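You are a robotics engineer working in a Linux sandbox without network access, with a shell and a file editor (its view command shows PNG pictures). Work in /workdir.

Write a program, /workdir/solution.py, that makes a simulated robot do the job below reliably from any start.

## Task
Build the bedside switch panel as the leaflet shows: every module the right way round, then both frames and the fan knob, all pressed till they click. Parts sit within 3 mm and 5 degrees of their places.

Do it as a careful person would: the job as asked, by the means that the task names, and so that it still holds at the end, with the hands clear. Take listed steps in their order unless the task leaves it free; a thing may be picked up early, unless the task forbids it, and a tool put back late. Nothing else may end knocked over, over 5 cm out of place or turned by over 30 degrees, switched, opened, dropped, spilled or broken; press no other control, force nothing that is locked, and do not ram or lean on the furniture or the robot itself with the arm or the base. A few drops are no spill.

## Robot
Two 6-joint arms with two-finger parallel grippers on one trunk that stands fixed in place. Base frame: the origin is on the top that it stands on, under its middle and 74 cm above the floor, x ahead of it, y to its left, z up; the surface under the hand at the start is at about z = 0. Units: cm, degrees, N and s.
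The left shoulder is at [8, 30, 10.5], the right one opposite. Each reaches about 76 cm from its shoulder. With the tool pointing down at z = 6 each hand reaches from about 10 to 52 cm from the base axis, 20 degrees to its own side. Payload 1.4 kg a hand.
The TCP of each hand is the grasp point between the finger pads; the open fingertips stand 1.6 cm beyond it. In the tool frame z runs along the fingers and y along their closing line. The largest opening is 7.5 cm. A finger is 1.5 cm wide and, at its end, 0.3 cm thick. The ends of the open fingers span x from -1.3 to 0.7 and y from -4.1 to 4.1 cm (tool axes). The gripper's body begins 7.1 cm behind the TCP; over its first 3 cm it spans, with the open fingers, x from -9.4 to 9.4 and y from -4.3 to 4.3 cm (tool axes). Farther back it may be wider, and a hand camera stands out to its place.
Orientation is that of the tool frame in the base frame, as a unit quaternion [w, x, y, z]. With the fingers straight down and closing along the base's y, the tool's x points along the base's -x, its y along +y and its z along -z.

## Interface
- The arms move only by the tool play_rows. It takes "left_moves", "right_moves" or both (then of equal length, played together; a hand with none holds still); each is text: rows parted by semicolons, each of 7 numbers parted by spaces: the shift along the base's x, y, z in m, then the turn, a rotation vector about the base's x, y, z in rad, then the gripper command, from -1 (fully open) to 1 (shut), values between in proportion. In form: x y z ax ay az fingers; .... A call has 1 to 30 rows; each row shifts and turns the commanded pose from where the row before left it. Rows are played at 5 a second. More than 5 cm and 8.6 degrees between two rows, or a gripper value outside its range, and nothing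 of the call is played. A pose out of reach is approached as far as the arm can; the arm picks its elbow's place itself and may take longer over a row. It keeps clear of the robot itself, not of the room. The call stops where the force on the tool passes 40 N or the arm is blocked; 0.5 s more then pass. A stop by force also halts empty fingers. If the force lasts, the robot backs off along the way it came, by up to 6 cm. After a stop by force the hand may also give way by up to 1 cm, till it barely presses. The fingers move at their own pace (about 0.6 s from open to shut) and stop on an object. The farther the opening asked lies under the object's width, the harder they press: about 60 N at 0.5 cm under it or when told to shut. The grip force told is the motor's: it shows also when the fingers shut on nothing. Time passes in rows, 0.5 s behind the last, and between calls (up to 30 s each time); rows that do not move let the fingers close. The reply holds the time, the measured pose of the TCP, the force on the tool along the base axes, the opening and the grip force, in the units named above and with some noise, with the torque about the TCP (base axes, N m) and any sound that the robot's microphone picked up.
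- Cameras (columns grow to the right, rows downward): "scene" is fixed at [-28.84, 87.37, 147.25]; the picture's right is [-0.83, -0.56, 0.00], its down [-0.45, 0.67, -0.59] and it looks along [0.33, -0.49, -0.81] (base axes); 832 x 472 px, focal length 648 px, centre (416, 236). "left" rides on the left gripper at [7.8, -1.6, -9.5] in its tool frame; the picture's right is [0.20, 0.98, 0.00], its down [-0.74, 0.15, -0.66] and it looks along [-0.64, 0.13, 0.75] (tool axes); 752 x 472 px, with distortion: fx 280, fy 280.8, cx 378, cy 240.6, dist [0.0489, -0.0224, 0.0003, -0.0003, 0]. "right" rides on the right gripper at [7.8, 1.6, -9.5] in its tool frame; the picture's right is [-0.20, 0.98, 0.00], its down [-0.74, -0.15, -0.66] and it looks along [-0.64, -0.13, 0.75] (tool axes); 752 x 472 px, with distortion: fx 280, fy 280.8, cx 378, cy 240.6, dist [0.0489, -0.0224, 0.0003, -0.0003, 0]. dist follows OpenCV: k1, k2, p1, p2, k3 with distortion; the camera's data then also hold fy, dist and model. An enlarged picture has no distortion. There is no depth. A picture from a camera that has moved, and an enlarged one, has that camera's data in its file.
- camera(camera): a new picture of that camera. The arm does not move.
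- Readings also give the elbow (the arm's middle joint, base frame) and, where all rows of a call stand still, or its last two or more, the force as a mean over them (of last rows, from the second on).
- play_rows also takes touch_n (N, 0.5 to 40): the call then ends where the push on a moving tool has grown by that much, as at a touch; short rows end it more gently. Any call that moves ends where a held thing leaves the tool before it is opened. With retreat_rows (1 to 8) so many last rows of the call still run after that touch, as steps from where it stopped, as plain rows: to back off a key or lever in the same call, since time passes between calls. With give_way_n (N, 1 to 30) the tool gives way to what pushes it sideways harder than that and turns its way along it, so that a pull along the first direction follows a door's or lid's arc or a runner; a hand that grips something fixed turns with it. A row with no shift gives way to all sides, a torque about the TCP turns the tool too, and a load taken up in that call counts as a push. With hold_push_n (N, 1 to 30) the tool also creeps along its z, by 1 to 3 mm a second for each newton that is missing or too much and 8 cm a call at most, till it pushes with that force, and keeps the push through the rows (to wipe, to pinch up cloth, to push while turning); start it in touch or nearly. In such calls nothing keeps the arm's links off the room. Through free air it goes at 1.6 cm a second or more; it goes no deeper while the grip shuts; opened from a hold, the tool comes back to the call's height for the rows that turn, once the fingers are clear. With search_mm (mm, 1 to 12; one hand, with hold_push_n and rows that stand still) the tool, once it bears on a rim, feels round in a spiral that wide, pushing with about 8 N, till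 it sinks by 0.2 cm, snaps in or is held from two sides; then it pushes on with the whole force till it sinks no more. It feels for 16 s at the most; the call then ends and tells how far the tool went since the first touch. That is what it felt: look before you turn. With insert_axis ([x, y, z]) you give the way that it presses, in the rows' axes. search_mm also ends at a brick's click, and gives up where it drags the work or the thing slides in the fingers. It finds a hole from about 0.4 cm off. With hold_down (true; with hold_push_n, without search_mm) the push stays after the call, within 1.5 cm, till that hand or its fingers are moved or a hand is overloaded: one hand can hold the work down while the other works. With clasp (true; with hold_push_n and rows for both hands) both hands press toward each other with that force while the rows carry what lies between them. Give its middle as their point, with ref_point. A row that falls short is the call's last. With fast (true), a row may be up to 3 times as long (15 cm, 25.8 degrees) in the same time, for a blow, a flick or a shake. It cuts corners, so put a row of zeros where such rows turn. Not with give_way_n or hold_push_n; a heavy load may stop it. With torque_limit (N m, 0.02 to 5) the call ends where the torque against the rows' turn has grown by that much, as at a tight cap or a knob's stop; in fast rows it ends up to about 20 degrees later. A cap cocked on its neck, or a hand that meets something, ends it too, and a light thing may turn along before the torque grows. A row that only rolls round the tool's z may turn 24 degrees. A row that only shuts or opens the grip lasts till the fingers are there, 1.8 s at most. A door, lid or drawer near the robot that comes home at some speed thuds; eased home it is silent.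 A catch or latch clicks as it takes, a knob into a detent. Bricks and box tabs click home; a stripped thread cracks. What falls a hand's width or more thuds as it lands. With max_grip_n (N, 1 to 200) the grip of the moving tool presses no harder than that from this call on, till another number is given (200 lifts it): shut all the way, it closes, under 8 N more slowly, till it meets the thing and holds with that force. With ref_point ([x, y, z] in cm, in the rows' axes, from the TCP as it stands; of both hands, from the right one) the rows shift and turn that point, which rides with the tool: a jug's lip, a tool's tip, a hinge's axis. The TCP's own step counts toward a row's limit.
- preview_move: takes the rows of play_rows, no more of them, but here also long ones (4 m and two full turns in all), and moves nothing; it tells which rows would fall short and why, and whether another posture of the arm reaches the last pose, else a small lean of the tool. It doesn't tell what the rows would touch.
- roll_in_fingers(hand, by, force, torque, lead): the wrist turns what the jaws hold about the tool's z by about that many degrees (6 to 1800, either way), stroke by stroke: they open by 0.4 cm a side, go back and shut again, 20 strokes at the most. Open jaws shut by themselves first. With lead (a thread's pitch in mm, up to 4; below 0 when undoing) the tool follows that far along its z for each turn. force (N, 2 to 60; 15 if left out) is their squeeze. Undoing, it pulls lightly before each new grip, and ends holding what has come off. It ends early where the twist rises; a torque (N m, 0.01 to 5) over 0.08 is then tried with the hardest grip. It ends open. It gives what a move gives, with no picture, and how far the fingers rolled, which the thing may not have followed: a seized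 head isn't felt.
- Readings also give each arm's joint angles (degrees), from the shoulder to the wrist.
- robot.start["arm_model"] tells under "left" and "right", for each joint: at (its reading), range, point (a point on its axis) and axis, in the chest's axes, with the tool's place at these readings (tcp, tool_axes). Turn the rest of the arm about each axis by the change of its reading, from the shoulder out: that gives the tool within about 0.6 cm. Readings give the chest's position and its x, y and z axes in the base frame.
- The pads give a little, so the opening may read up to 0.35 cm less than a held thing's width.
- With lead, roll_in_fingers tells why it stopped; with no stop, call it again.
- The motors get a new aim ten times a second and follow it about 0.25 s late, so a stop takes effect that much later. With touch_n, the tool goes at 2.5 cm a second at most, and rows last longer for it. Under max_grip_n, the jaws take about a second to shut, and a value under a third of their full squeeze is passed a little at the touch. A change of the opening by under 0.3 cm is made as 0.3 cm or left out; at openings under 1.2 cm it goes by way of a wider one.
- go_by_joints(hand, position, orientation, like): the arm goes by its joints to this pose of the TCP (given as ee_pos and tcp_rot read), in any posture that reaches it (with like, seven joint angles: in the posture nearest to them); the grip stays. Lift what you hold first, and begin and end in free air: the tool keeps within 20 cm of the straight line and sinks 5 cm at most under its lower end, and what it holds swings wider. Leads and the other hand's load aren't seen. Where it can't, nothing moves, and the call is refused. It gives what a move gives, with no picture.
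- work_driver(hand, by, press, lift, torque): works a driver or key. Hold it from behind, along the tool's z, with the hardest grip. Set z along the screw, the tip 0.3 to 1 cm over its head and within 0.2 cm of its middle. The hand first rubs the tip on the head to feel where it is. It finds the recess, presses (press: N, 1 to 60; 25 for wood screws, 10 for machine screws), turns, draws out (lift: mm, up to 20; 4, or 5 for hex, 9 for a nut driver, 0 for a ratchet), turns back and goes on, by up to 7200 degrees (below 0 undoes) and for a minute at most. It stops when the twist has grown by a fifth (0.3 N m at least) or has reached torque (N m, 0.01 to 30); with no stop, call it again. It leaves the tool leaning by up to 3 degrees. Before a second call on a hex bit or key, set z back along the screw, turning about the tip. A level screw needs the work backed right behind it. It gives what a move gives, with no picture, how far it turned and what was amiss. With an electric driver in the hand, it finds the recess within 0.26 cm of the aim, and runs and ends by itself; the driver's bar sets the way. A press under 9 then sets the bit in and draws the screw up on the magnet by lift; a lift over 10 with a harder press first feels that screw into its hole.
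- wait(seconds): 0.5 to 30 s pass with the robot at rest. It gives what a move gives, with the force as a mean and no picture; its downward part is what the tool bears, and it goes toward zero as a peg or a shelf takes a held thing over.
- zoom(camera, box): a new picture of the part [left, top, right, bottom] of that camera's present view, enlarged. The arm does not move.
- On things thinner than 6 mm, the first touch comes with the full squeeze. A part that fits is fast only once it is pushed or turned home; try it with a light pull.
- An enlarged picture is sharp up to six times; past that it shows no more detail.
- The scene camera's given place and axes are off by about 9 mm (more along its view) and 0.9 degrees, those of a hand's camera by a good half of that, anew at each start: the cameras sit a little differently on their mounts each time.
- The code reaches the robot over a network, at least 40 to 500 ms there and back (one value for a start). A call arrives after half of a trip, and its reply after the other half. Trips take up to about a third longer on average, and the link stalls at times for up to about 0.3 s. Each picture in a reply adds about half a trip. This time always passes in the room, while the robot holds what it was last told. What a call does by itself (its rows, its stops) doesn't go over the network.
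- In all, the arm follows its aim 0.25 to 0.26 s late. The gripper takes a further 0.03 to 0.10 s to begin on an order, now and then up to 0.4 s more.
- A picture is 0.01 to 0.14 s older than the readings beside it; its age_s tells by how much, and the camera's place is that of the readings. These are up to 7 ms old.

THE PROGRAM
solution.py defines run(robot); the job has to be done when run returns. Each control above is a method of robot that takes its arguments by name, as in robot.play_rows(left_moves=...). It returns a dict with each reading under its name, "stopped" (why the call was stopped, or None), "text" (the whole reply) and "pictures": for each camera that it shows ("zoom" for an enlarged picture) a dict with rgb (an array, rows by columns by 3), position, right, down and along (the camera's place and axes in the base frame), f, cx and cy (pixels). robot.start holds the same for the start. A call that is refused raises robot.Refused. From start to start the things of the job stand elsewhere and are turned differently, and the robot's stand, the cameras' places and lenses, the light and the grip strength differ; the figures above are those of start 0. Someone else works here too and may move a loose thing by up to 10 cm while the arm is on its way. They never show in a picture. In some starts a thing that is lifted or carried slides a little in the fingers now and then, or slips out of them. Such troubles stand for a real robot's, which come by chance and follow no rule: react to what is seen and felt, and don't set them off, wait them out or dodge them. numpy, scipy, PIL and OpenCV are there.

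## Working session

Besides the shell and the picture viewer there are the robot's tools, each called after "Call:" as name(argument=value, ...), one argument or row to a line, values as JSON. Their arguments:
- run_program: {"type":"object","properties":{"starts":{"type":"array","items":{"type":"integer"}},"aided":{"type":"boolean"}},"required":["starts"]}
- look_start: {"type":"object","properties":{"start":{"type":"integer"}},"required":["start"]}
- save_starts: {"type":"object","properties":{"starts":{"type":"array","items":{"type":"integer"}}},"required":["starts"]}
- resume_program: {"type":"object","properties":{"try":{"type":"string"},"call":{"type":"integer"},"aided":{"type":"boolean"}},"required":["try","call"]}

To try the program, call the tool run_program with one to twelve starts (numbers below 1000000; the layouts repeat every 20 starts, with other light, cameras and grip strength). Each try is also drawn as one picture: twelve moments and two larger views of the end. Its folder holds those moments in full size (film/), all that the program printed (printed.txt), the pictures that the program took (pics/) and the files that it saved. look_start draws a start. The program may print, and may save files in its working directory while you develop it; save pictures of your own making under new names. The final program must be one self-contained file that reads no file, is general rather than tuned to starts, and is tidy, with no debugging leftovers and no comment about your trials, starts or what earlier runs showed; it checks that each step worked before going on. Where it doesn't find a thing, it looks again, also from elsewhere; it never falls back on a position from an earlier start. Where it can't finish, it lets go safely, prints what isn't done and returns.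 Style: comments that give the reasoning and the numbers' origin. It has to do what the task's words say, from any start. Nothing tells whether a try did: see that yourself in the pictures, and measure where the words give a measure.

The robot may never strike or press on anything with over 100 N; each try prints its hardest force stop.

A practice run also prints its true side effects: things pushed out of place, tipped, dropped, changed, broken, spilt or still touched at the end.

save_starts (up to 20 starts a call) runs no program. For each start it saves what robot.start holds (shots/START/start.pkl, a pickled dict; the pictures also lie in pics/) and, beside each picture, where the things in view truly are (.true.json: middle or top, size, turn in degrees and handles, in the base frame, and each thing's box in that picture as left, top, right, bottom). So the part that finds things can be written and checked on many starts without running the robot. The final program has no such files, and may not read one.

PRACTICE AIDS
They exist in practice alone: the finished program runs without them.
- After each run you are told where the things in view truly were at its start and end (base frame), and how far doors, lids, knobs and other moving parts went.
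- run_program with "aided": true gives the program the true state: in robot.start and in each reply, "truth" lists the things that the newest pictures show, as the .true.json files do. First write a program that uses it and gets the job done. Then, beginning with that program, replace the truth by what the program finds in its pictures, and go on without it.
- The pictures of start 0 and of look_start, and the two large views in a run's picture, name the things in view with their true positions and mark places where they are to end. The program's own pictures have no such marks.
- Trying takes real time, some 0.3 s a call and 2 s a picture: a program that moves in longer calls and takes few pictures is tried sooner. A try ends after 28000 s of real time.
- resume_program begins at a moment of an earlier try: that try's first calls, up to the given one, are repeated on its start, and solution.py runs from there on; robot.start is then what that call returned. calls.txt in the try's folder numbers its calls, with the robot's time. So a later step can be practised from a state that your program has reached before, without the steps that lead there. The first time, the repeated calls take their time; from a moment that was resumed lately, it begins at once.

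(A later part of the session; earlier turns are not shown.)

```bash
cd /workdir; cat src/p6*
```

```text
# ---------------------------------------------------------------- keeping clear of things

def hand_points(opening):
    """Points on the hand in the tool's axes: near the fingertips, on the rest of it, and on the left camera.

    The outline is measured in pictures that one hand took of the other.
    """
    def slices(depths, count):
        outer = np.interp(depths, FINGER_OUTLINE[:4, Z], FINGER_OUTLINE[:4, Y])
        rear = np.interp(depths, (-5.3, -4.3, -2.6, TIP), (-9.5, -6.5, -4.6, -0.6))
        points = [(x, y, z) for z, thick, back in zip(depths, outer, rear)
                  for x in np.linspace(back, 0.6, count) for y in (0, thick)]
        return np.concatenate(both_fingers(np.array(points), opening))

    across = np.linspace(-4.3, 4.3, 7)
    rail = [(x, y, -6.3) for x in np.linspace(-9.6, 0.7, 6) for y in across] + [(-9.6, y, -8.8) for y in across]
    motor = [(x, 0, z) for x in (-7.2, -1.6) for z in (-11, -13.5, -16)]
    camera = [(x, y, z) for x, z in ((8.9, -9.3), (10.2, -10.9), (8.2, -12.6)) for y in (-2.9, -1.6, -0.3)]
    tips, roots = slices([TIP, 0.9, 0.2, -0.5, -1.2, -1.9], 3), slices([-3.0, -4.3, -5.3], 5)
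    return tips, np.r_[roots, rail, motor], np.array(camera)


def room_from_robot(hand, q):
    """How far the hand stays out of the zones that the robot keeps it from, at joint angles as read.

    The zones are capsules (two ends and a radius) fitted to what preview_move refuses, with a cm to spare.
    """
    shoulder, elbow, pitch, roll, tool = (T.astype(np.float32) for T in links(hand, q))
    body = np.concatenate(both_fingers(np.array([(0, 0, TIP), (-4.6, 0.6, -2.6), (-9.6, 1.3, -6.3), (-4.5, 1.3, -6.3),
                                                 (0.7, 1.3, -6.3), (-9.6, -2.0, -7.5)]), 6.0))
    camera = hand_points(0)[2][1::3] * [1, SIDE[hand], 1]
    points = np.concatenate([apply(tool, np.r_[body, camera].astype(np.float32)),
                             np.stack([pitch, roll], -3)[..., :3, 3]], -2)
    slim = np.r_[np.zeros(len(body)), np.full(len(camera), 2.4), 0, 0]
    capsules = [(shoulder[..., None, :3, 3], elbow[..., None, :3, 3], 7.6), ((-3.6, 0, 0), (-3.6, 0, 60), 11.5)]
    for y in (30, -30):
        capsules += [((6, y, 0), (6, y, 10.5), 8.0), ((6, y - 7, 0), (6, y + 7, 0), 8.0)]
    room = np.inf
    for a, b, radius in capsules:
        offset, axis = points - np.float32(a), np.float32(b) - np.float32(a)
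        along = np.clip((offset * axis).sum(-1) / (axis ** 2).sum(-1), 0, 1)[..., None]
        room = np.minimum(room, (np.linalg.norm(offset - along * axis, axis=-1) + slim).min(-1) - radius)
    return room


class Ground:
    """How high everything on the table stands, as maps that are grown by three margins."""

    CELL, CORNER, SIZE = 0.2, np.array([-15.0, -66.0]), (450, 660)
    # Beside and above things: for the fingertips, which go by a close look; for the rest of the hand;
    # and for the wrist and forearm, which are taken as points on their axes.
    MARGINS = ((0.2, 0.1), (0.6, 0.5), (4.6, 4.6))

    def __init__(self, things):
        x, y = np.indices(self.SIZE) * self.CELL + self.CORNER[:, None, None]
        heights = np.zeros(self.SIZE, np.float32)
        # The robot's own mast and arm bases, as the scene camera shows them.
        heights[(abs(x - 6) < 4) & (abs(abs(y) - 30) < 10.5)] = 1
        heights[np.hypot(x - 6, abs(y) - 30) < 6] = 13
        heights[np.hypot(x + 3.6, y) < 7] = 60
        # The leaflet leans away at 54 degrees; a wall runs along the boards' right.
        heights = np.maximum(heights, 1.4 * (x - leaflet_foot(things)), dtype=np.float32)
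        heights[y < min(thing.middle[Y] for thing in things if thing.shape is BOARD) - 36] = 60
        for thing in things:
            for corners in apply(thing.T, thing.shape.corners).reshape(-1, 8, 3):
                cover = np.zeros(self.SIZE, np.uint8)
                cv2.fillConvexPoly(cover, cv2.convexHull(np.stack(self.cells(corners)[::-1], 1)), 1)
                heights[cover > 0] = np.maximum(heights[cover > 0], corners[:, Z].max())
        self.heights = heights
        self.maps = [cv2.dilate(heights, self.disc(beside)) + above for beside, above in self.MARGINS]

    def disc(self, radius):
        return cv2.getStructuringElement(cv2.MORPH_ELLIPSE, (2 * round(radius / self.CELL) + 1,) * 2)

    def cells(self, points):
        return tuple(np.clip((points[..., k] - self.CORNER[k]) / self.CELL + 0.5, 0, self.SIZE[k] - 1).astype(np.int32)
                     for k in (X, Y))

    def room(self, points, margin):
        """How far the lowest of the points stays over the map, for each set of points."""
        return (points[..., Z] - self.maps[margin][self.cells(points)]).min(-1)

    def room_for_hand(self, hand, T, opening):
        tips, body, camera = hand_points(opening)
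        body = np.r_[body, camera * [1, SIDE[hand], 1]]
        _, elbow, pitch, roll, _ = (link[..., :3, 3] for link in links(hand, inverse(hand, T)))
        arm = np.stack([elbow, (elbow + pitch) / 2, pitch, (pitch + roll) / 2, roll], -2)
        T = T.astype(np.float32)
        tips, body = apply(T, tips.astype(np.float32)), apply(T, body.astype(np.float32))
        across = (body[..., Y] * SIDE[hand]).min(-1) + 25  # beyond that the other arm waits
        return np.min([self.room(tips, 0), self.room(body, 1), self.room(arm, 2), across], axis=0)


# ---------------------------------------------------------------- moving an arm

class Link:
    """The robot, its latest readings, and how often a latch was heard to take (snap) and to let go (pop)."""

    def __init__(self, robot):
        self.robot, self.reading, self.snaps, self.pops = robot, robot.start, 0, 0

    def call(self, control, **arguments):
        reply = getattr(self.robot, control)(**arguments)
        heard = str(reply.get("heard"))
        self.snaps += heard.count("snap")
        self.pops += heard.count("pop")
        return reply

    def play(self, hand, rows, **options):
        """Plays rows in as many calls as they take. Tells why it was stopped, if it was."""
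        for first in range(0, len(rows), 30):
            text = "; ".join(" ".join(f"{value:.5f}" for value in row) for row in rows[first:first + 30])
            self.reading = self.call("play_rows", **{hand + "_moves": text}, **options)
            if self.reading["stopped"]:
                break
        return self.reading["stopped"]


class Arm:
    """One arm, moved in true poses of its tool."""

    TOUCH = 10  # N; the joints' friction alone changes the force read by up to about 8

    def __init__(self, link, hand):
        self.link, self.hand = link, hand
        self.grip, self.barred = -1.0, []
        self.aim = None  # the joints' aim while the tool bears on something
        # What it holds, that part's pose from the tool, its width, and where it was taken from.
        self.part, self.hold, self.width, self.source = None, None, None, None
        told = View(link.reading["pictures"][hand], hand, FULL_OPENING).told
        self.calibration = Calibration(hand, self.read, inv(self.read) @ told)

    def reading(self, name):
        return self.link.reading[f"{self.hand}_{name}"]

    @property
    def read(self):
        w, *xyz = self.reading("tcp_rot")
        return pose(Rotation.from_quat([*xyz, w]).as_matrix(), self.reading("ee_pos"))

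    @property
    def T(self):
        return self.calibration.true(self.read)

    @property
    def opening(self):
        return self.reading("grip_width")

    @property
    def holds(self):
        """Whether the fingers are as far apart as the part is wide; the pads give up to 0.35 cm."""
        return self.part is not None and -0.45 < self.opening - self.width < 0.3

    def set_opening(self, opening):
        """From the next rows on; 0 shuts the fingers with their whole force."""
        self.grip = 1 - 2 * min(opening, FULL_OPENING) / FULL_OPENING

    def rows(self, stops, step=4.5):
        """Rows that lead by the joints through the stops (joint angles).

        In free air they count from the reading, so what the arm trails by stays as it is.
        """
        stops = np.array([inverse(self.hand, self.read) if self.aim is None else self.aim, *stops])
        fine = np.concatenate([np.linspace(a, b, int(4 * abs(b - a).max()) + 2) for a, b in zip(stops, stops[1:])])
        distance, angle = apart(forward(self.hand, fine[:-1]), forward(self.hand, fine[1:]))
        progress = np.r_[0, np.cumsum(np.maximum(distance / step, angle / 8.0))]  # under 8.6 degrees a row
        marks = np.linspace(0, progress[-1], int(progress[-1]) + 2)
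        poses = forward(self.hand, np.stack([np.interp(marks, progress, joint) for joint in fine.T], -1))
        turns = Rotation.from_matrix(poses[1:, :3, :3] @ np.swapaxes(poses[:-1, :3, :3], 1, 2)).as_rotvec()
        return [[*(way / 100), *turn, self.grip] for way, turn in zip(np.diff(poses[:, :3, 3], axis=0), turns)]

    def still(self, count):
        return [[0.0] * 6 + [self.grip]] * count

    def play(self, rows, **options):
        self.aim = None
        return self.link.play(self.hand, rows, **options)

    def line(self, *goals, step=2.5):
        """Rows for straight lines through true poses."""
        stops = []
        for A, B in zip((self.T, *goals), goals):
            way = gap(A, B)
            stops += [A @ nudge(way * part) for part in np.linspace(0, 1, int(np.linalg.norm(way[:3])) + 2)[1:]]
        return self.rows(np.clip(self.calibration.joints(np.array(stops)), LOWEST, HIGHEST), step)

    def route(self, goal, ground):
        """Stops that lead to a true pose, the shoulder or the elbow lifting the hand over things on its way."""
        ends = self.calibration.joints(np.array([self.T, goal]))
        opening = max(self.opening, FULL_OPENING * (1 - self.grip) / 2)
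        lifts = [(0, 0), (3, 0), (6, 0), (0, 8), (10, 0), (16, 0), (0, 18), (14, 14)]
        best = np.inf, None
        for pair in sorted(itertools.product(lifts, repeat=2), key=np.sum):
            lifted = np.clip(ends - np.pad(pair, ((0, 0), (1, 3))), LOWEST, HIGHEST)
            q = np.r_[np.linspace(*lifted, 30), np.linspace(ends, lifted, 4)[1:3].reshape(-1, 6)]
            T = self.calibration.true(forward(self.hand, q))
            room = np.minimum(ground.room_for_hand(self.hand, T, opening), room_from_robot(self.hand, q) + 0.5)
            if self.part:
                room = np.minimum(room, ground.room(apply(T @ self.hold, self.part.shape.points), 1))
            lack = np.square(np.maximum(0.5 - room, 0)).sum()  # the arm cuts corners by about 0.5 cm
            best = min(best, (lack, [*lifted, ends[1]]), key=lambda option: option[0])
            if lack == 0:
                break
        return np.clip(best[1], LOWEST, HIGHEST)

    def travel(self, goal, ground):
        """Goes to a true pose. Tells whether it got there."""
        for _ in range(2):
            before = inverse(self.hand, self.read)
            stops = self.route(goal, ground)
            if self.play(self.rows(stops)):
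                # It goes back a little of the way that it came, so as not to start from against something.
                here = inverse(self.hand, self.read)
                back = (before if abs(here - before).max() < abs(stops[0] - before).max() + 1 else stops[0]) - here
                self.play(self.rows([here + back * min(1, 12 / (abs(back).max() + 1e-6))]))
                break
            distance, angle = apart(self.read, forward(self.hand, stops[-1]))
            if distance < 0.8 and angle < 4:
                return True
        if self.holds or not self.part:  # a part that slips out stops the call too
            self.bar(goal)
        return False

    def bar(self, T):
        """Notes a true pose that did not work out, so that the next plan tries another."""
        self.barred.append(self.calibration.rough_joints(T))

    def rise(self, height, pause=0):
        """Goes straight up, after some rows for the fingers. An aim that lay too deep takes a second go."""
        goal = shift(z=height) @ self.T
        self.play(self.still(pause) + self.line(goal))
        for _ in range(2):
            if goal[Z, 3] - self.T[Z, 3] > 0.6:
                self.play(self.line(goal))

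    def lower(self, goal, within):
        """Feels its way down till it is that near a true pose, and rests without pressing. Gives the height left."""
        beyond = 0.0
        for _ in range(4):
            before = self.T[Z, 3]
            stopped = self.play(self.line(goal, step=0.5), touch_n=self.TOUCH)
            left = self.T[Z, 3] - goal[Z, 3]
            beyond = 0.0 if stopped else beyond + left
            # Friction may pass for a touch or hold the arm back; what halts it twice at one height is real.
            if left < within or before - self.T[Z, 3] < 0.15:
                break
        if min(left, beyond) > 0.4:  # it bears on something, too lightly for a stop
            self.play([[0, 0, (beyond - 0.2) / 100, 0, 0, 0, self.grip]])
        return left

    def downward(self):
        """Straight down, in the axes that the robot takes for true."""
        return self.read[:3, :3] @ self.T[:3, :3].T @ -UP

    def bear(self, goal, force=0.0):
        """Aims at a true pose where it may meet something, to press down on it with that force.

        The joints are springs, so a force is set by how far each joint's aim lies off. Aimed like that the
        tool stays straight; simply aimed deeper it would tip and slide.
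        """
        q = self.calibration.joints(goal)
        q += give(self.hand, q, force * self.downward())
        if not self.play(self.rows([q], 0.6)):  # a stop eases off by itself
            self.aim = q

    def enter(self, goal, entry, aside):
        """Brings the part down from just over its entry. Tells whether it went in; it stops short of its latch."""
        def height():
            return self.T[Z, 3] - goal[Z, 3]

        self.bear(shift(z=entry - 1.1) @ goal)
        if height() > entry - 0.45 and self.holds:  # on the rim: the robot feels round for the hole
            self.play(self.still(5), hold_push_n=10, search_mm=4, insert_axis=self.downward().tolist())
        if height() > entry - 0.45 or not self.holds:
            return False
        # Caps stand closer together than their bodies fit the slots, so a cap keeps to the free side.
        # A module's clips take up to 6 N to pass the rim; its latch begins 0.7 cm over the seat.
        for bias, force in ((0.15, 0), (0.15, 3), (0.35, 5)):
            if height() > 0.9:
                self.bear(shift(*(bias * aside + 0.35 * UP)) @ goal, force)
        return height() < 0.66 * entry and self.holds  # a third of the way in, it stays upright by itself

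    def press(self, goal):
        """Presses on a part's top ever harder till a latch takes; they do at 9 to 24 N."""
        snaps = self.link.snaps
        for force in (0, 15, 23, 31):
            self.bear(goal, force)
            if self.link.snaps > snaps or self.aim is None or self.T[Z, 3] < goal[Z, 3] - 0.8:
                break

    def look(self):
        """The whole picture of the hand's camera, as it comes."""
        return View(self.link.call("camera", camera=self.hand)["pictures"][self.hand], self.hand, self.opening)

    def look_at(self, points):
        """A calibrated picture, enlarged as far as keeps the points in it."""
        wide = View(self.link.robot.start["pictures"][self.hand], self.hand, self.opening)
        wide.T = self.T @ self.calibration.seat
        pixels, full = wide.project(points), np.array(wide.rgb.shape[1::-1])
        low, high = np.clip([pixels.min(0), pixels.max(0)], 0, full)
        size = full * np.clip(((high - low) / full).max(), 0.3, 1.0)
        corner = np.clip((low + high - size) / 2, 0, full - size)
        frame = [int(value) for value in (*corner, *(corner + size))]
        picture = self.link.call("zoom", camera=self.hand, box=frame)["pictures"]["zoom"]
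        return self.calibration.prepare(View(picture, self.hand, self.opening))
```

```bash
cd /workdir; cat src/p8*
```

```text
# ---------------------------------------------------------------- the job

# Where the left tool goes to look round (x, y, yaw, lean), about as high as its wrist lets it look down.
# Between them these views show every spot of its half of the table at least twice, and the panel thrice.
LOOKOUTS = [(30, 32, -60, 5), (34, 23, -45, 5), (34, 11, -45, 10), (30, 8, -105, 10), (26, 8, -90, 5),
            (18, 14, -15, 5), (22, 11, 15, 5), (28, 32, 45, 5), (28, 38, 60, 5)]
WAITING = (24, 35, 0, 5)

# Every part's seat on the panel, in the leaflet's order; a cap ends on the rim, a frame on the panel.
SEATS = [(kind, shift(u * PITCH, v * ROW, RIM + CAP_HEIGHT)) for kind, u, v, _ in SLOTS]
SEATS += [("frame", shift(0, v * ROW, FRAME_HEIGHT + 0.04)) for v in (1, -1)] + [("knob", shift(0, ROW, 3.1))]
ENTRY = {"frame": 1.4, "knob": 1.1}  # how high over its seat a part begins to go in; a module, by its body
PROUD = 0.6  # about how high over its seat a part stands before it is pressed
CLOSE_REACHES = (0.6, 0.4, 0.25, 0.15, 0.1)


def lookout(hand, x, y, yaw, lean):
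    return tool_pose((x, y * SIDE[hand], 17), yaw * SIDE[hand], lean)


def around(shape, T, margin):
    """Points that frame a shape with a margin, for an enlarged picture."""
    return (apply(T, shape.corners)[:, None] + margin * np.r_[np.eye(3)[:2], -np.eye(3)[:2]]).reshape(-1, 3)


class Job:
    def __init__(self, robot):
        self.link = Link(robot)
        self.arms = {hand: Arm(self.link, hand) for hand in SIDE}
        self.working = None  # the arm that is not waiting at its side
        self.panel, self.boards, self.parts, self.refuted = None, {}, [], []
        self.fitted, self.open_seats = [], list(SEATS)
        self.spots = set()  # where a part may have tumbled, on a grid of 5 cm

    # ------------------------------------------------------------ knowing where things are

    @property
    def bases(self):
        return [self.panel, *self.boards.values()]

    def others(self, part=None):
        """All things that stand on the table, but for one."""
        held = [arm.part for arm in self.arms.values()]
        return [thing for thing in self.bases + self.parts if thing is not part and thing not in held]

    def missing(self):
        needed, known = Counter(kind for kind, _ in self.open_seats), Counter(part.kind for part in self.parts)
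        return list((needed - known).elements())

    def first_survey(self):
        """Looks round with both hands, and calibrates them on what they see. Tells whether that worked."""
        views = []
        for hand, arm in self.arms.items():
            for place in LOOKOUTS:
                arm.play(arm.rows([inverse(hand, lookout(hand, *place))]))
                views.append(arm.look())
            arm.play(arm.rows([inverse(hand, lookout(hand, *WAITING))]))
        landmarks = calibrate({hand: arm.calibration for hand, arm in self.arms.items()}, views)
        if landmarks:
            self.panel, *boards = landmarks
            self.boards = dict(zip(SIDE, boards))
            self.add_parts(views, SIDE)
        return bool(landmarks)

    def survey(self, hands):
        """Looks round anew on the sides of these hands, as something is not where it was."""
        views = []
        for arm in sorted((self.arms[hand] for hand in hands), key=lambda arm: arm is not self.working):
            self.use(arm)
            if not arm.part:
                arm.set_opening(FULL_OPENING)
            ground = Ground(self.others())
            for place in LOOKOUTS:
                arm.travel(lookout(arm.hand, *place), ground)
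                views.append(arm.calibration.prepare(arm.look()))
        area = self.panel.T[:2, 3] - 15, self.panel.T[:2, 3] + 15
        yaws = heading(self.panel.T[:3, X]) + np.arange(-60, 61, 3.0)
        poses = search(PANEL, shift(z=PANEL_TOP), views, area, yaws, 0.25, 8) + [self.panel.T]
        close = near(views, self.panel.middle)
        found = best_fit(self.panel.shape, poses, close, [], (0.8, 0.5, 0.3, 0.2), (0.6, 0.1, 0.3, 2))
        if found.score > 0.35:
            self.panel.T = level(found.T, PANEL_TOP)
        self.boards.update({hand: find_board(views, hand, self.panel) for hand in hands})
        self.add_parts(views, hands)

    def add_parts(self, views, hands):
        """Puts what the views show of the hands' sides in the place of what was known of them."""
        held = [arm.part for arm in self.arms.values()]
        self.parts = [part for part in self.parts
                      if part in held or all(part.middle[Y] * SIDE[hand] < -3 for hand in hands)]
        spots = np.array(sorted(self.spots), float)
        self.parts += find_parts(views, hands, self.missing(), self.others(), self.bases, self.refuted, spots)

    def suspect(self, point, reach):
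        """Notes that a part may have tumbled within so many cm of a point."""
        self.spots |= {(x, y, 0) for x in range(5, 50, 5) for y in range(-50, 51, 5)
                       if np.hypot(x - point[X], y - point[Y]) < reach}

    def survey_near(self, point):
        """A thing is moved by 10 cm at the most, so from further out it stays on its side."""
        self.suspect(point, 7)
        self.survey([hand for hand in SIDE if point[Y] * SIDE[hand] > -10])

    def find_again(self, part, view):
        """Fits a loose part in a close view. Tells whether it is still there."""
        others = self.others(part)
        # A single view tells little of the tilt, so that stays about as the survey found it.
        found, slack = Fit(part.T), slack_of(part.T, 0.4, 0.35, 0.7, 3)
        across = np.linalg.svd([part.middle - view.T[:3, 3]])[2][1:]  # two directions at right angles to the sight
        for offset in itertools.product((0, 0.6, -0.6), repeat=2):
            if found.score < 0.72:  # the right fit scores 0.7 to 0.9; one that locks on a rocker's outline, 0.6
                tried = fit(part.shape, shift(*offset @ across) @ part.T, [view], others, CLOSE_REACHES, slack)
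                found = max(found, tried, key=lambda option: option.evidence)
        there = Thing(part.shape, found.T)
        self.note("again", view, part.kind, found, part.T)
        # A module that lies face down has the outline of an upright one that is sunk in its floor.
        corners = apply(found.T, part.shape.corners)
        sunk = floor_at(corners, self.boards.values()).min() - corners[:, Z].min()
        if (found.score < 0.45 or found.count < 20 or sunk > 0.8
                or colour_misfits(there, [part.kind], [view], others)[0] > 7):
            self.refuted.append(part)
            return False
        part.T = found.T
        read_mark(part, [view], others)
        return True

    def find_in_hand(self, arm, view):
        """Measures how the part sits in the fingers. Their pads leave it free to slide and tip in their plane."""
        def tried(x, z, lean, slide, tip):
            hold = shift(x, 0, TIP + z) @ spin(Y, lean) @ shift(z=-TIP) @ arm.hold
            axes = np.kron(np.eye(2), hold[:3, :3])
            slack = axes.T @ np.diag(np.square([slide, 0.1, slide, 0.4, tip, 0.4])) @ axes
            return fit(arm.part.shape, arm.T @ hold, [view], [], CLOSE_REACHES, slack)

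        options = [(0, tried(0, 0, 0, 0.25, 0.6))]
        # A dark foot before a dark slot may pass for a tipped one, so a slip has to fit clearly better.
        if options[0][1].score < 0.8:
            options += [(3, tried(x, z, 0, 0.3, 1.5)) for x, z in ((0.6, 0), (-0.6, 0), (0, 0.6), (0, -0.6))]
            options += [(6, tried(0, 0, lean, 0.4, 4)) for lean in (0, -10, 10)]
        _, found = max(options, key=lambda option: option[1].evidence - option[0])
        self.note("hand", view, arm.part.kind, found, arm.T @ arm.hold)
        if found.score > 0.42:
            arm.hold = inv(arm.T) @ found.T
        arm.part.T = arm.T @ arm.hold

    def find_panel_again(self, view, hiding):
        """The panel's pose as this view has it, or None if it is not where it was."""
        def tried(step):
            T = self.panel.T @ shift(step * PITCH)
            return fit(self.panel.shape, T, [view], [hiding], CLOSE_REACHES, slack_of(T, 0.4, 0.25, 0.5, 1))

        # Moved by just a pitch it would still fit in part, so these places are tried too.
        found, *shifted = map(tried, (0, -1, 1))
        self.note("panel", view, "panel", found, self.panel.T, [round(other.score, 2) for other in shifted])
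        if found.score < 0.5 or found.count < 30 or found.score < max(other.score for other in shifted) - 0.03:
            return None
        self.panel.T = level(found.T, PANEL_TOP)
        return found.T

    def note(self, *args):
        pass

    # ------------------------------------------------------------ handling a part

    def use(self, arm):
        """Only one arm works at a time; the other one waits at its side."""
        if self.working not in (None, arm):
            self.working.travel(lookout(self.working.hand, *WAITING), Ground(self.others()))
        self.working = arm

    def let_go(self, arm):
        if arm.part:
            arm.part.T = arm.T @ arm.hold
        arm.part = None
        arm.set_opening(max(arm.opening, arm.width) + PLAY)
        arm.rise(HOVER, pause=3)

    def lost(self, arm):
        """Tells whether the part has left the fingers, and then looks for it."""
        if arm.holds:
            return False
        part = arm.part
        self.parts.remove(part)
        self.let_go(arm)
        self.survey_near(part.middle)
        return True

    def take(self, part, step):
        """Takes a part up. Tells whether the hand holds it; if not, what is known has been renewed."""
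        arm, planned = step.arm, part.T
        self.use(arm)
        arm.set_opening(step.width + PLAY)
        if not arm.travel(shift(z=HOVER) @ part.T @ step.grasp, Ground(self.others())):
            return False
        if not self.find_again(part, arm.look_at(around(part.shape, part.T, 2.0))):
            self.survey_near(part.middle)
            return False
        distance, angle = apart(planned, part.T)
        if distance > 1.0 or angle > 8:  # moved, or the other way round: that needs a new plan
            return False
        goal = part.T @ step.grasp
        arm.play(arm.line(shift(z=HOVER - 1) @ goal))
        if arm.lower(goal, 0.3) < 0.45:
            # The closing pads centre the part and square it; the rest of the tool's error stays in the hold.
            arm.part, arm.width, arm.source = part, step.width, part.T
            arm.hold = inv(step.grasp @ nudge(gap(goal, arm.T) * [1, 0, 1, 0, 1, 0]))
            arm.set_opening(0)
            arm.play(arm.still(2))
            if arm.holds:
                arm.rise(HOVER)
                return not self.lost(arm)
        arm.width = step.width
        arm.bar(goal)
        self.let_go(arm)
        self.survey_near(part.middle)
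        return False

    def put_down(self, arm, place):
        """Puts the part down on a free place. Tells whether the hand is empty now."""
        part, goal = arm.part, place @ inv(arm.hold)
        arrived = arm.travel(shift(z=HOVER) @ goal, Ground(self.others()))
        if self.lost(arm):
            return True
        if not arrived:
            return False
        self.find_in_hand(arm, arm.look_at(around(part.shape, arm.T @ arm.hold, 2.0)))
        goal = place @ inv(arm.hold)
        # Aimed 0.6 cm too deep, so that it surely stands; something is in the way if it stops 0.8 cm too high.
        if arm.lower(shift(z=-0.6) @ goal, 0.85) < 1.4:
            self.let_go(arm)
            part.T = shift(z=place[Z, 3] - part.T[Z, 3]) @ part.T
            return True
        arm.bar(goal)
        arm.rise(HOVER - 1)
        self.survey_near(place[:3, 3])
        return self.lost(arm)

    def put_aside(self, arm):
        """Empties the hand, on any free place that it reaches, or else where it took the part."""
        for _ in range(3):
            arm.part.T = arm.T @ arm.hold
            grasps = Grasps([(inv(arm.hold), arm.width, 0, False)])
            step = plan_aside([arm], Ground(self.others()), arm.part, grasps, True, self.panel.middle)
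            if self.put_down(arm, step.place if step else arm.source):
                return
        arm.lower(shift(z=-20) @ arm.T, 0)
        self.let_go(arm)

    def put_in(self, arm, seat):
        """Stands the part in its seat on the panel. Tells whether it did; the hand ends empty."""
        part = arm.part
        for attempt in range(7):
            arrived = arm.travel(shift(z=HOVER) @ self.panel.T @ seat @ inv(arm.hold), Ground(self.others()))
            if self.lost(arm):
                return False
            view = arm.look_at(np.r_[around(part.shape, arm.T @ arm.hold, 1),
                                     around(part.shape, self.panel.T @ seat, 4)])
            self.find_in_hand(arm, view)
            read_mark(part, [view], [])
            if not arrived or apart(part.T, self.panel.T @ seat)[1] > 30:
                break
            panel = self.find_panel_again(view, part)
            if panel is None:
                self.survey([arm.hand])
                continue
            if leeway(arm.calibration.joints(panel @ seat @ inv(arm.hold))) < 0:
                break
            # Each new attempt aims a little elsewhere, in a sunflower's pattern, lest the same error recur.
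            beside = shift(*0.07 * np.sqrt(attempt) * spin(Z, 137.5 * attempt)[:3, X])
            if self.guide_in(arm, beside @ panel @ seat, panel[:3, X] * self.free_side(seat)):
                self.let_go(arm)
                return True
            arm.rise((panel @ seat)[Z, 3] + HOVER - (arm.T @ arm.hold)[Z, 3])
        if not self.lost(arm):
            self.put_aside(arm)
        return False

    def free_side(self, seat):
        """Which way along the row a module has no neighbour yet, if it has one on the other side."""
        ways = [(seat - other)[:3, 3] for _, other in self.fitted]
        return sum(np.sign(x) for x, y, z in ways if abs(x) < 1.6 * PITCH and np.hypot(y, z) < 0.1)

    def guide_in(self, arm, place, aside):
        """Lowers the part to its place. Tells whether it went in."""
        entry = ENTRY.get(arm.part.kind, MODULE_HEIGHT - CAP_HEIGHT)
        goal = place @ inv(arm.hold)
        # The joints trail their aims by a millimetre or two. Coming down in stages, each stage makes good
        # what the last one fell short by.
        for over in (1.0, 0.7, 0.5, 0.4, 0.3):
            arm.play(arm.line(shift(z=entry + over) @ goal))
            self.note("off", gap(place, arm.T @ arm.hold))
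            if over < 1 and np.hypot(*gap(place, arm.T @ arm.hold)[:2]) < 0.06:
                break
        entered = arm.enter(goal, entry, aside)
        self.note("off", gap(place, arm.T @ arm.hold))
        return entered

    def press_home(self, shape, seat):
        """Presses on a part that stands in its seat, with the hand that does so most upright."""
        pokes, arms = pokes_of(shape), list(self.arms.values())
        ground, place = Ground(self.others()), self.panel.T @ seat @ shift(z=PROUD)
        part = Thing(shape, place)
        costs = [grasp_costs(arm, ground, place[None], pokes, 3.0)[0] + 0.7 * (arm is not self.working)
                 + apart(arm.T, place @ pokes.poses)[1] / 300 for arm in arms]
        if not np.isfinite(costs).any():
            return
        which, best = divmod(np.argmin(costs), len(pokes.poses))
        arm, poke = arms[which], pokes.poses[best]
        self.use(arm)
        arm.set_opening(pokes.width[best])
        if not arm.travel(shift(z=3) @ place @ poke, Ground(self.others() + [part])):
            return
        panel = self.find_panel_again(arm.look_at(around(shape, place, 5)), part)
        if panel is None:
            self.survey([arm.hand])
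            return
        goal = panel @ seat @ poke
        arm.play(arm.line(shift(z=1.8) @ goal))
        if arm.T[Z, 3] - goal[Z, 3] < 2.45:  # else it has met a part that is not in its seat but on it
            arm.press(goal)
        self.note("pressed", gap(panel @ seat, arm.T @ inv(poke)), arm, poke)
        arm.rise(HOVER)

    def secure(self, shape, seat):
        """Presses a part till it clicks, and after it any other whose latch may have let go, nearest first.

        Pressed while still in the fingers, a part would be levered or lifted out of its latch again.
        """
        others = sorted(self.fitted, key=lambda other: apart(other[1], seat)[0]) if self.link.pops else []
        for shape, seat in [(shape, seat)] * 3 + others:
            if self.link.snaps - self.link.pops <= len(self.fitted):
                self.press_home(shape, seat)

    # ------------------------------------------------------------ the leaflet's steps

    def next_step(self, kind, seat):
        """The part of this kind that is easiest to bring to the seat, and the first step for it."""
        arms = list(self.arms.values())
        turns = (0,) if KINDS[kind].marks else KINDS[kind].turns
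        goals = self.panel.T @ seat @ spin(Z, np.array(turns, float))
        parts = [part for part in self.parts if part.kind == kind]
        if kind == "frame":  # the right board's frame latches only on the near row, which comes last
            rests = (self.boards["right"].T @ shift(y=REST_AHEAD))[:3, 3]
            parts = [] if kind in self.missing() else [max(parts, key=lambda part: np.linalg.norm(part.middle - rests))]
        parts = [part for part in parts if part.middle[Z] > PANEL_TOP] or parts  # one on the panel is in the way
        for all_ways, tight in ((False, False), (True, False), (True, True)):
            steps = [(part, plan(arms, Ground(self.others(part)), part, goals, all_ways, tight)) for part in parts]
            steps = [(part, step) for part, step in steps if step]
            if steps:
                return min(steps, key=lambda option: option[1].cost)
            # Where no finger gets round a part just because of its neighbours, the nearest makes way.
            pairs = [(np.linalg.norm(part.middle - other.middle) - other.shape.radius, part, other)
                     for part in parts if all_ways and plan(arms, Ground(self.bases), part, goals, all_ways, tight)
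                     for other in self.parts if other is not part]
            for distance, part, other in sorted(pairs, key=lambda pair: pair[0]):
                ground = Ground(self.others(other))
                step = plan_aside(arms, ground, other, grasps_of(other.shape, True), False, part.middle)
                if step and distance < 6:
                    return other, step
        return None, None

    def bring(self, kind, seat):
        """Stands a part of this kind in its seat. Gives that part, or None."""
        reaches = [0, 15, 0, 70]  # how far round the panel each further search looks for a part that tumbled
        for _ in range(24):
            # A part that is lost may lie on the seat, so it is searched for before another one is brought.
            part, step = (None, None) if kind in self.missing() and len(reaches) > 2 else self.next_step(kind, seat)
            self.note("step", kind, part, step)
            if step is None:
                if not reaches:
                    break
                self.suspect(self.panel.middle, reaches.pop(0))
                self.survey(SIDE)
                for arm in self.arms.values():
                    arm.barred = []
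            elif self.take(part, step):
                if step.last:
                    if self.put_in(step.arm, inv(self.panel.T) @ step.place):
                        return part
                elif not self.put_down(step.arm, step.place):
                    self.put_aside(step.arm)
        return None

    def install(self):
        """Fits the next part of the leaflet. Tells whether it clicked in."""
        (kind, seat), snaps = self.open_seats[0], self.link.snaps
        self.spots = set()
        for arm in self.arms.values():
            arm.barred = []
        for _ in range(4):
            part = self.bring(kind, seat)
            if part is None:
                break
            self.parts.remove(part)
            self.open_seats.pop(0)
            self.secure(part.shape, seat)
            if self.link.snaps > snaps:
                self.fitted.append((part.shape, seat))
                self.panel.shape = panel_shape(self.fitted)
                return True
            # It is taken out and put in anew.
            self.open_seats.insert(0, (kind, seat))
            self.parts.append(Thing(part.shape, self.panel.T @ seat @ shift(z=PROUD), kind))
        return False

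    def build(self):
        if not any(self.first_survey() for _ in range(3)):
            return
        if self.missing():  # what isn't found isn't kept clear of either
            self.survey(SIDE)
        while self.open_seats and self.install():
            pass

    def clear_hands(self):
        if self.working:
            if self.working.part:
                self.put_aside(self.working)
            self.use(None)


def run(robot):
    job = Job(robot)
    try:
        job.build()
    except robot.Refused as refusal:
        print("A call was refused:", refusal)
    job.clear_hands()
    if job.open_seats:
        print("Not fitted:", ", ".join(kind for kind, _ in job.open_seats))
    elif job.link.snaps - job.link.pops < len(SEATS):
        print("All parts are in their places, but a latch was heard to let go and did not take again.")
    else:
        print("All modules, both frames and the knob clicked in.")
```

```bash
cd /workdir; cat src/p7*; cat mk.sh mkfinal.sh; ls dev; cat dev/drop.py
```

```text
# ---------------------------------------------------------------- choosing grasps
# Modules may lie on their sides, and neither hand reaches every slot or turns every way. So a
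# part may have to be put down and taken anew on its way; the planner finds the cheapest such chain.

PLAY = 1.1  # how much wider than a part the fingers open round it
HOVER = 4.3  # from here a module's foot clears its neighbours' caps by a centimetre


class Grasps:
    """Ways to hold a shape: poses of the tool in its axes, with their widths and costs.

    `last` marks those with which the part can be put in: by its ends, as the row has no room beside it.
    """

    def __init__(self, entries):
        self.poses, self.width, self.cost, self.last = map(np.array, zip(*entries))


def closing_lines(shape):
    """Lines along which the fingers can close on a shape: a pose whose y is that line, and the width there.

    The first list has those by which a part is put in, the second those for one that lies awkwardly.
    """
    width, length, _ = np.ptp(shape.corners, axis=0)
    crosswise = spin(Z, 90)
    if shape is KNOB:
        return [(shift(z=-0.8) @ spin(Z, yaw), 2 * KNOB_RADIUS) for yaw in range(0, 180, 15)], []
    if shape is FRAME:
        middle, (end, bar) = shift(z=-0.2), np.subtract(FRAME_OUTER, FRAME_INNER) / 2
        return [(middle, length)], [line for side in (1, -1) for line in (
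            (middle @ shift(side * width / 3), length), (middle @ shift(y=side * (length - bar) / 2), bar),
            (middle @ shift(side * (width - end) / 2) @ crosswise, end))]
    cap, body = shift(z=-0.5), shift(z=-2.3)
    awkward = [(cap @ crosswise, width), (body, BODY_LENGTH), (body @ crosswise, np.ptp(shape.boxes[1, :, X]))]
    face_to_foot = shift(z=-MODULE_HEIGHT / 2) @ spin(X, 90), MODULE_HEIGHT
    return [(cap, length)], awkward + [face_to_foot] * (shape is not REGULATOR)


def grasps_of(shape, all_ways):
    """Grasps at every lean round a shape's closing lines; only with `all_ways` also round the awkward ones."""
    plain, awkward = closing_lines(shape)
    if not all_ways:  # a square module is taken by its sides as easily as by its ends
        awkward = awkward[:shape in (SOCKET, REGULATOR)]
    lines = [(*line, 0.0) for line in plain] + [(*line, 0.3) for line in awkward]
    entries = []
    for (line, across, cost), lean, flip in itertools.product(lines, np.arange(-180, 180, 5.0), (0, 180)):
        # From above the pads end short of a cap's lower edge, clear of the panel; from the side they go deeper.
        past = 0.25 + 0.35 * np.sin(np.radians(lean)) ** 2 if abs(lean) <= 130 else 0.15
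        grasp = line @ spin(Y, 180 - lean) @ spin(Z, flip) @ shift(z=past - TIP)
        # Fingers on a module's body must not reach over its cap, which is wider.
        if line[Z, 3] > -2 or apply(grasp, FINGER_OUTLINE[2:7] * [1, 0, 1])[:, Z].max() < -CAP_HEIGHT - 0.25:
            # With its camera high the hand sees only a part's face, too little to measure where its foot is.
            entries.append((grasp, across, cost, cost == 0 and abs(lean) <= 45 and grasp[Z, X] < 0.35))
    return Grasps(entries)


def pokes_of(shape):
    """Ways to press on a shape's top with the fingertips, in the form of grasps.

    They go on a frame's two long bars, beside the regulator's shaft, and else shut on the middle.
    """
    opening = {FRAME: 5.15, REGULATOR: 2.6}.get(shape, 0.0)
    yaws = (0, 180) if shape is FRAME else range(0, 360, 15)
    # The tips are 1.2 cm wide, and a leaning hand presses with their lower edge.
    poses = [tool_pose((0, 0, 0), yaw, lean) @ shift(-0.6 * np.clip(lean / 10, -1, 1), 0, -TIP)
             for yaw in yaws for lean in range(-40, 46, 5)]
    return Grasps([(T, opening, 0, True) for T in poses])


def grasp_costs(arm, ground, places, grasps, spare, tight=False):
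    """What it costs to hold a part at each place with each grasp; endless where the arm can't.

    `spare` is how many degrees every joint must have left. With `tight` the margins may be used up, and
    the closing line may slope by over 45 degrees, as it has to on a part that stands on a corner.
    """
    costs = np.full((len(places), len(grasps.poses)), np.inf)
    sink = places[:, Z] @ grasps.poses[:, :, Z].T
    slope = places[:, Z] @ grasps.poses[:, :, Y].T
    away = np.hypot(*(places[:, :2, 3] - arm_root(arm.hand)[:2]).T)[:, None]
    i, j = np.nonzero((sink < -0.5) & (abs(slope) < 0.55 + 0.2 * tight) & (away > 8) & (away < 64))
    T = places[i] @ grasps.poses[j]
    q = arm.calibration.rough_joints(T)
    reached = leeway(q) > spare
    i, j, T, q = (part[reached] for part in (i, j, T, q))
    both = np.array([q, arm.calibration.rough_joints(shift(z=HOVER) @ T)])
    left = (leeway(both) + [[0], [1 + 3 * tight]]).min(0)
    for barred in arm.barred:
        left[(abs(both - barred).max(-1) < 7).any(0)] = 0
    room = np.full(len(T), -1.0)
    for width in np.unique(grasps.width):
        index = np.flatnonzero((grasps.width[j] == width) & (left > spare))
        for chunk in np.array_split(index, len(index) // 3000 + 1):
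            room[chunk] = ground.room_for_hand(arm.hand, T[chunk], width + PLAY) + 0.3 * tight
            chunk = chunk[room[chunk] > 0]
            room[chunk] = np.minimum(room[chunk], room_from_robot(arm.hand, both[:, chunk]).min(0) + 1.0 * tight)
    lean = np.degrees(np.arccos(np.minimum(-sink[i, j], 1)))
    cost = grasps.cost[j] + (lean / 60) ** 2 + 0.5 * np.exp(-left / 4) + 0.4 * np.exp(-np.maximum(room, 0) / 0.3)
    cost += (np.maximum(away[i, 0] - 45, 0) / 14) ** 2  # stretched far out, the arm is up to 0.7 cm off
    costs[i, j] = np.where(room > 0, cost, np.inf)
    return costs


def free_spots(ground, shape):
    """Spots on the table and the boards, some 5 cm apart, with level room for a shape; a frame, for its width."""
    disc = ground.disc(min(np.linalg.norm((shape.corners - shape.middle)[:, :2], axis=1).max(), 3.2) + 0.7)
    flat = (cv2.dilate(ground.heights, disc) == cv2.erode(ground.heights, disc)) & (ground.heights < BOARD_TOP + 0.05)
    openness = ndimage.distance_transform_edt(ground.heights < BOARD_TOP + 0.05) * flat
    x, y = np.indices(Ground.SIZE) * Ground.CELL + Ground.CORNER[:, None, None]
    openness[(x < 5) | (abs(y) > 42)] = 0  # stay well in from the table's edges
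    spots = []
    while openness.max() > 0:
        best = np.unravel_index(openness.argmax(), Ground.SIZE)
        spots.append((x[best], y[best], ground.heights[best]))
        openness[np.hypot(x - x[best], y - y[best]) < 4] = 0
    return np.array(spots).reshape(-1, 3)


def free_places(ground, part, as_it_lies=False):
    """Poses in which a part can be put down: upright, or on its side if it has to be turned over.

    One that can't be righted from where it is caught may also be put down as it lies, to topple.
    """
    turns = [np.eye(4)]
    if part.T[Z, Z] < 0.5 and part.shape is not FRAME:
        turns += [spin(Y, side * (90 if part.shape is KNOB else LYING)) for side in (1, -1)]
    if as_it_lies and part.T[Z, Z] < 0.98:
        turns.append(pose(part.T[:3, :3], 0))
    yaws = spin(Z, np.arange(0, 360, 90.0 if part.shape is KNOB and len(turns) == 1 else 30.0))
    spots = shift(*free_spots(ground, part.shape).T)
    places = (spots[:, None, None] @ yaws[:, None] @ [lay(part.shape, turn) for turn in turns]).reshape(-1, 4, 4)
    return places[ground.room(apply(places, part.shape.points), 1) > -Ground.MARGINS[1][1] - 0.1]


class Step:
    """One pick and place: which arm, its grasp and that grasp's width, where to, and whether that is the goal."""

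    def __init__(self, cost, arm, grasp, width, place, last):
        self.cost, self.arm, self.grasp, self.width, self.place, self.last = cost, arm, grasp, width, place, last


def plan(arms, ground, part, goals, all_ways, tight):
    """The first step of the cheapest way to bring a part to one of the goals, or None."""
    grasps, goals = grasps_of(part.shape, all_ways), np.array(goals)

    def costs(places, spare, tight=False):
        return np.concatenate([grasp_costs(arm, ground, places, grasps, spare, tight) for arm in arms], axis=1)

    def step(total, place, last):
        best = total.argmin()
        arm, grasp = divmod(best, len(grasps.poses))
        return Step(total[best], arms[arm], grasps.poses[grasp], grasps.width[grasp], place[best], last)

    take = costs(part.T[None], 2.0, tight)[0]
    if not np.isfinite(take).any():
        return None
    # Leaning counts the more where the part is pressed in.
    put = costs(goals, 3.0) * 4 + np.tile(np.where(grasps.last, 0, np.inf), len(arms))
    best = step(take + put.min(0), goals[put.argmin(0)], True)
    extra = 2.0  # the cost of putting a part down and taking it anew
    if best.cost > take.min() + put.min() + extra:
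        places = free_places(ground, part, tight)
        hold = costs(places, 5.0)
        detour = sum(np.linalg.norm(places[:, :3, 3] - end[:3, 3], axis=1) for end in (part.T, goals[0])) / 100
        onward = put.min(0)
        for _ in range(3):
            via = hold + ((hold + onward).min(1) + detour + extra)[:, None]
            onward = via.min(0)
            best = min(best, step(take + onward, places[via.argmin(0)], False), key=lambda option: option.cost)
    return best if np.isfinite(best.cost) else None


def plan_aside(arms, ground, part, grasps, held, away_from):
    """The cheapest step that puts a part down anywhere 9 cm or more from a point, or None."""
    places = free_places(ground, part)
    places = places[np.linalg.norm(places[:, :3, 3] - away_from, axis=1) > 9]
    steps = []
    for arm in arms if len(places) else ():
        total = grasp_costs(arm, ground, places, grasps, 3.0) + (places[:, Z, Z] < 0.5)[:, None]
        total += np.linalg.norm(places[:, :3, 3] - part.middle, axis=1)[:, None] / 50
        if not held:
            total += grasp_costs(arm, ground, part.T[None], grasps, 2.0)
        place, grasp = np.unravel_index(total.argmin(), total.shape)
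        if np.isfinite(total.min()):
            steps.append(Step(total.min(), arm, grasps.poses[grasp], grasps.width[grasp], places[place], False))
    return min(steps, key=lambda step: step.cost, default=None)
#!/bin/bash
# dev build: mk.sh [extra dev files]
cd /workdir; cat src/p[1-8]*.py dev/rec.py dev/hooks.py "$@" > solution.py && python3 -c "import solution"
#!/bin/bash
# final build: the sources without the dev notes
cd /workdir; cat src/p[1-8]*.py | python3 -c "
import sys,re
s=sys.stdin.read()
s=s.replace('    def note(self, *args):\n        pass\n\n','')
s=re.sub(r'(?m)^ *(self\.note\(|calibrate\.info ).*\n','',s)
sys.stdout.write(s)" > ${1:-solution.py} && python3 -m py_compile ${1:-solution.py} && awk 'length>120 {print FILENAME": "FNR": "length}' ${1:-solution.py}; grep -n "note(" ${1:-solution.py}; wc -l ${1:-solution.py}
drop.py
hooks.py
rec.py
resume.py
x1.py
x2.py
x3.py
x_frames.py


# ---- dev: drops on purpose, to test the recovery
LIMIT = 150 * 60
DROP = dict(plan=None, f=None)
SEED = 1
def chance(job, arm):
    if DROP["plan"] is None:
        DROP["plan"] = np.random.default_rng(int(abs(job.link.robot.start["left_ee_pos"][0] * 1e4 + job.link.robot.start["right_ee_pos"][1] * 1e6)) + SEED)
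        DROP["n"], DROP["done"] = 0, set()
    rng, late = DROP["plan"], arm.part.kind in ("frame", "knob")
    if len(job.fitted) not in DROP["done"] and rng.random() < (0.45 if late else 0.22) and DROP["n"] < (6 if late else 4):
        DROP["f"] = rng.uniform(0.1, 0.85); DROP["n"] += 1; DROP["done"].add(len(job.fitted))
_put_in, _put_down = Job.put_in, Job.put_down
def put_in(self, arm, seat):
    chance(self, arm); return _put_in(self, arm, seat)
def put_down(self, arm, place):
    chance(self, arm); return _put_down(self, arm, place)
Job.put_in, Job.put_down = put_in, put_down
_play = Arm.play
def play(self, rows, **o):
    if DROP["f"] is None or not self.part: return _play(self, rows, **o)
    f, DROP["f"] = DROP["f"], None
    k = max(1, round(f * len(rows)))
    g = 1 - 2 * min(self.width + 1.2, 7.5) / 7.5
    _play(self, rows[:k] + [[0.0] * 6 + [g]] * 2)
    print("DROP #%d" % self.link.robot.n, self.part.kind, "f %.2f" % f, (self.T @ self.hold)[:3, 3])
    DROP["kind"] = self.part.kind
    _play(self, self.still(4))
    return "dropped"
Arm.play = play
NAMES = {'lamp switch':'lamp','fan regulator':'regulator','privacy switch':'privacy','charger module':'charger','service switch':'service','blank module':'blank','socket module':'socket','cover frame':'frame','fan knob':'knob'}
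_add2 = Job.add_parts
def add_parts(self, views, hands):
    _add2(self, views, hands)
    if DROP.get("kind"):
        T = {}
        for e in [e for e in LOG if e["name"] == "camera"][-len(views):]:
            for t in e["reply"].get("truth") or []:
                if NAMES.get(t["name"]) == DROP["kind"]: T[tuple(np.round(t["centre"], 1))] = t
        seated = [(self.panel.T @ s)[:2, 3] for _, s in self.fitted]
        print("    TRUTH", DROP["kind"], [(np.array(c), t["yaw"]) for c, t in T.items() if not any(np.linalg.norm(np.array(c[:2]) - s) < .3 and c[2] < 4.55 for s in seated)].__repr__().replace("array", ""),
              "FOUND", [(p.middle, round(p.merit, 2), round(np.degrees(np.arccos(min(1, p.T[2, 2]))))) for p in self.parts if p.kind == DROP["kind"]].__repr__().replace("array", "").replace("np.float64", ""))
Job.add_parts = add_parts
```

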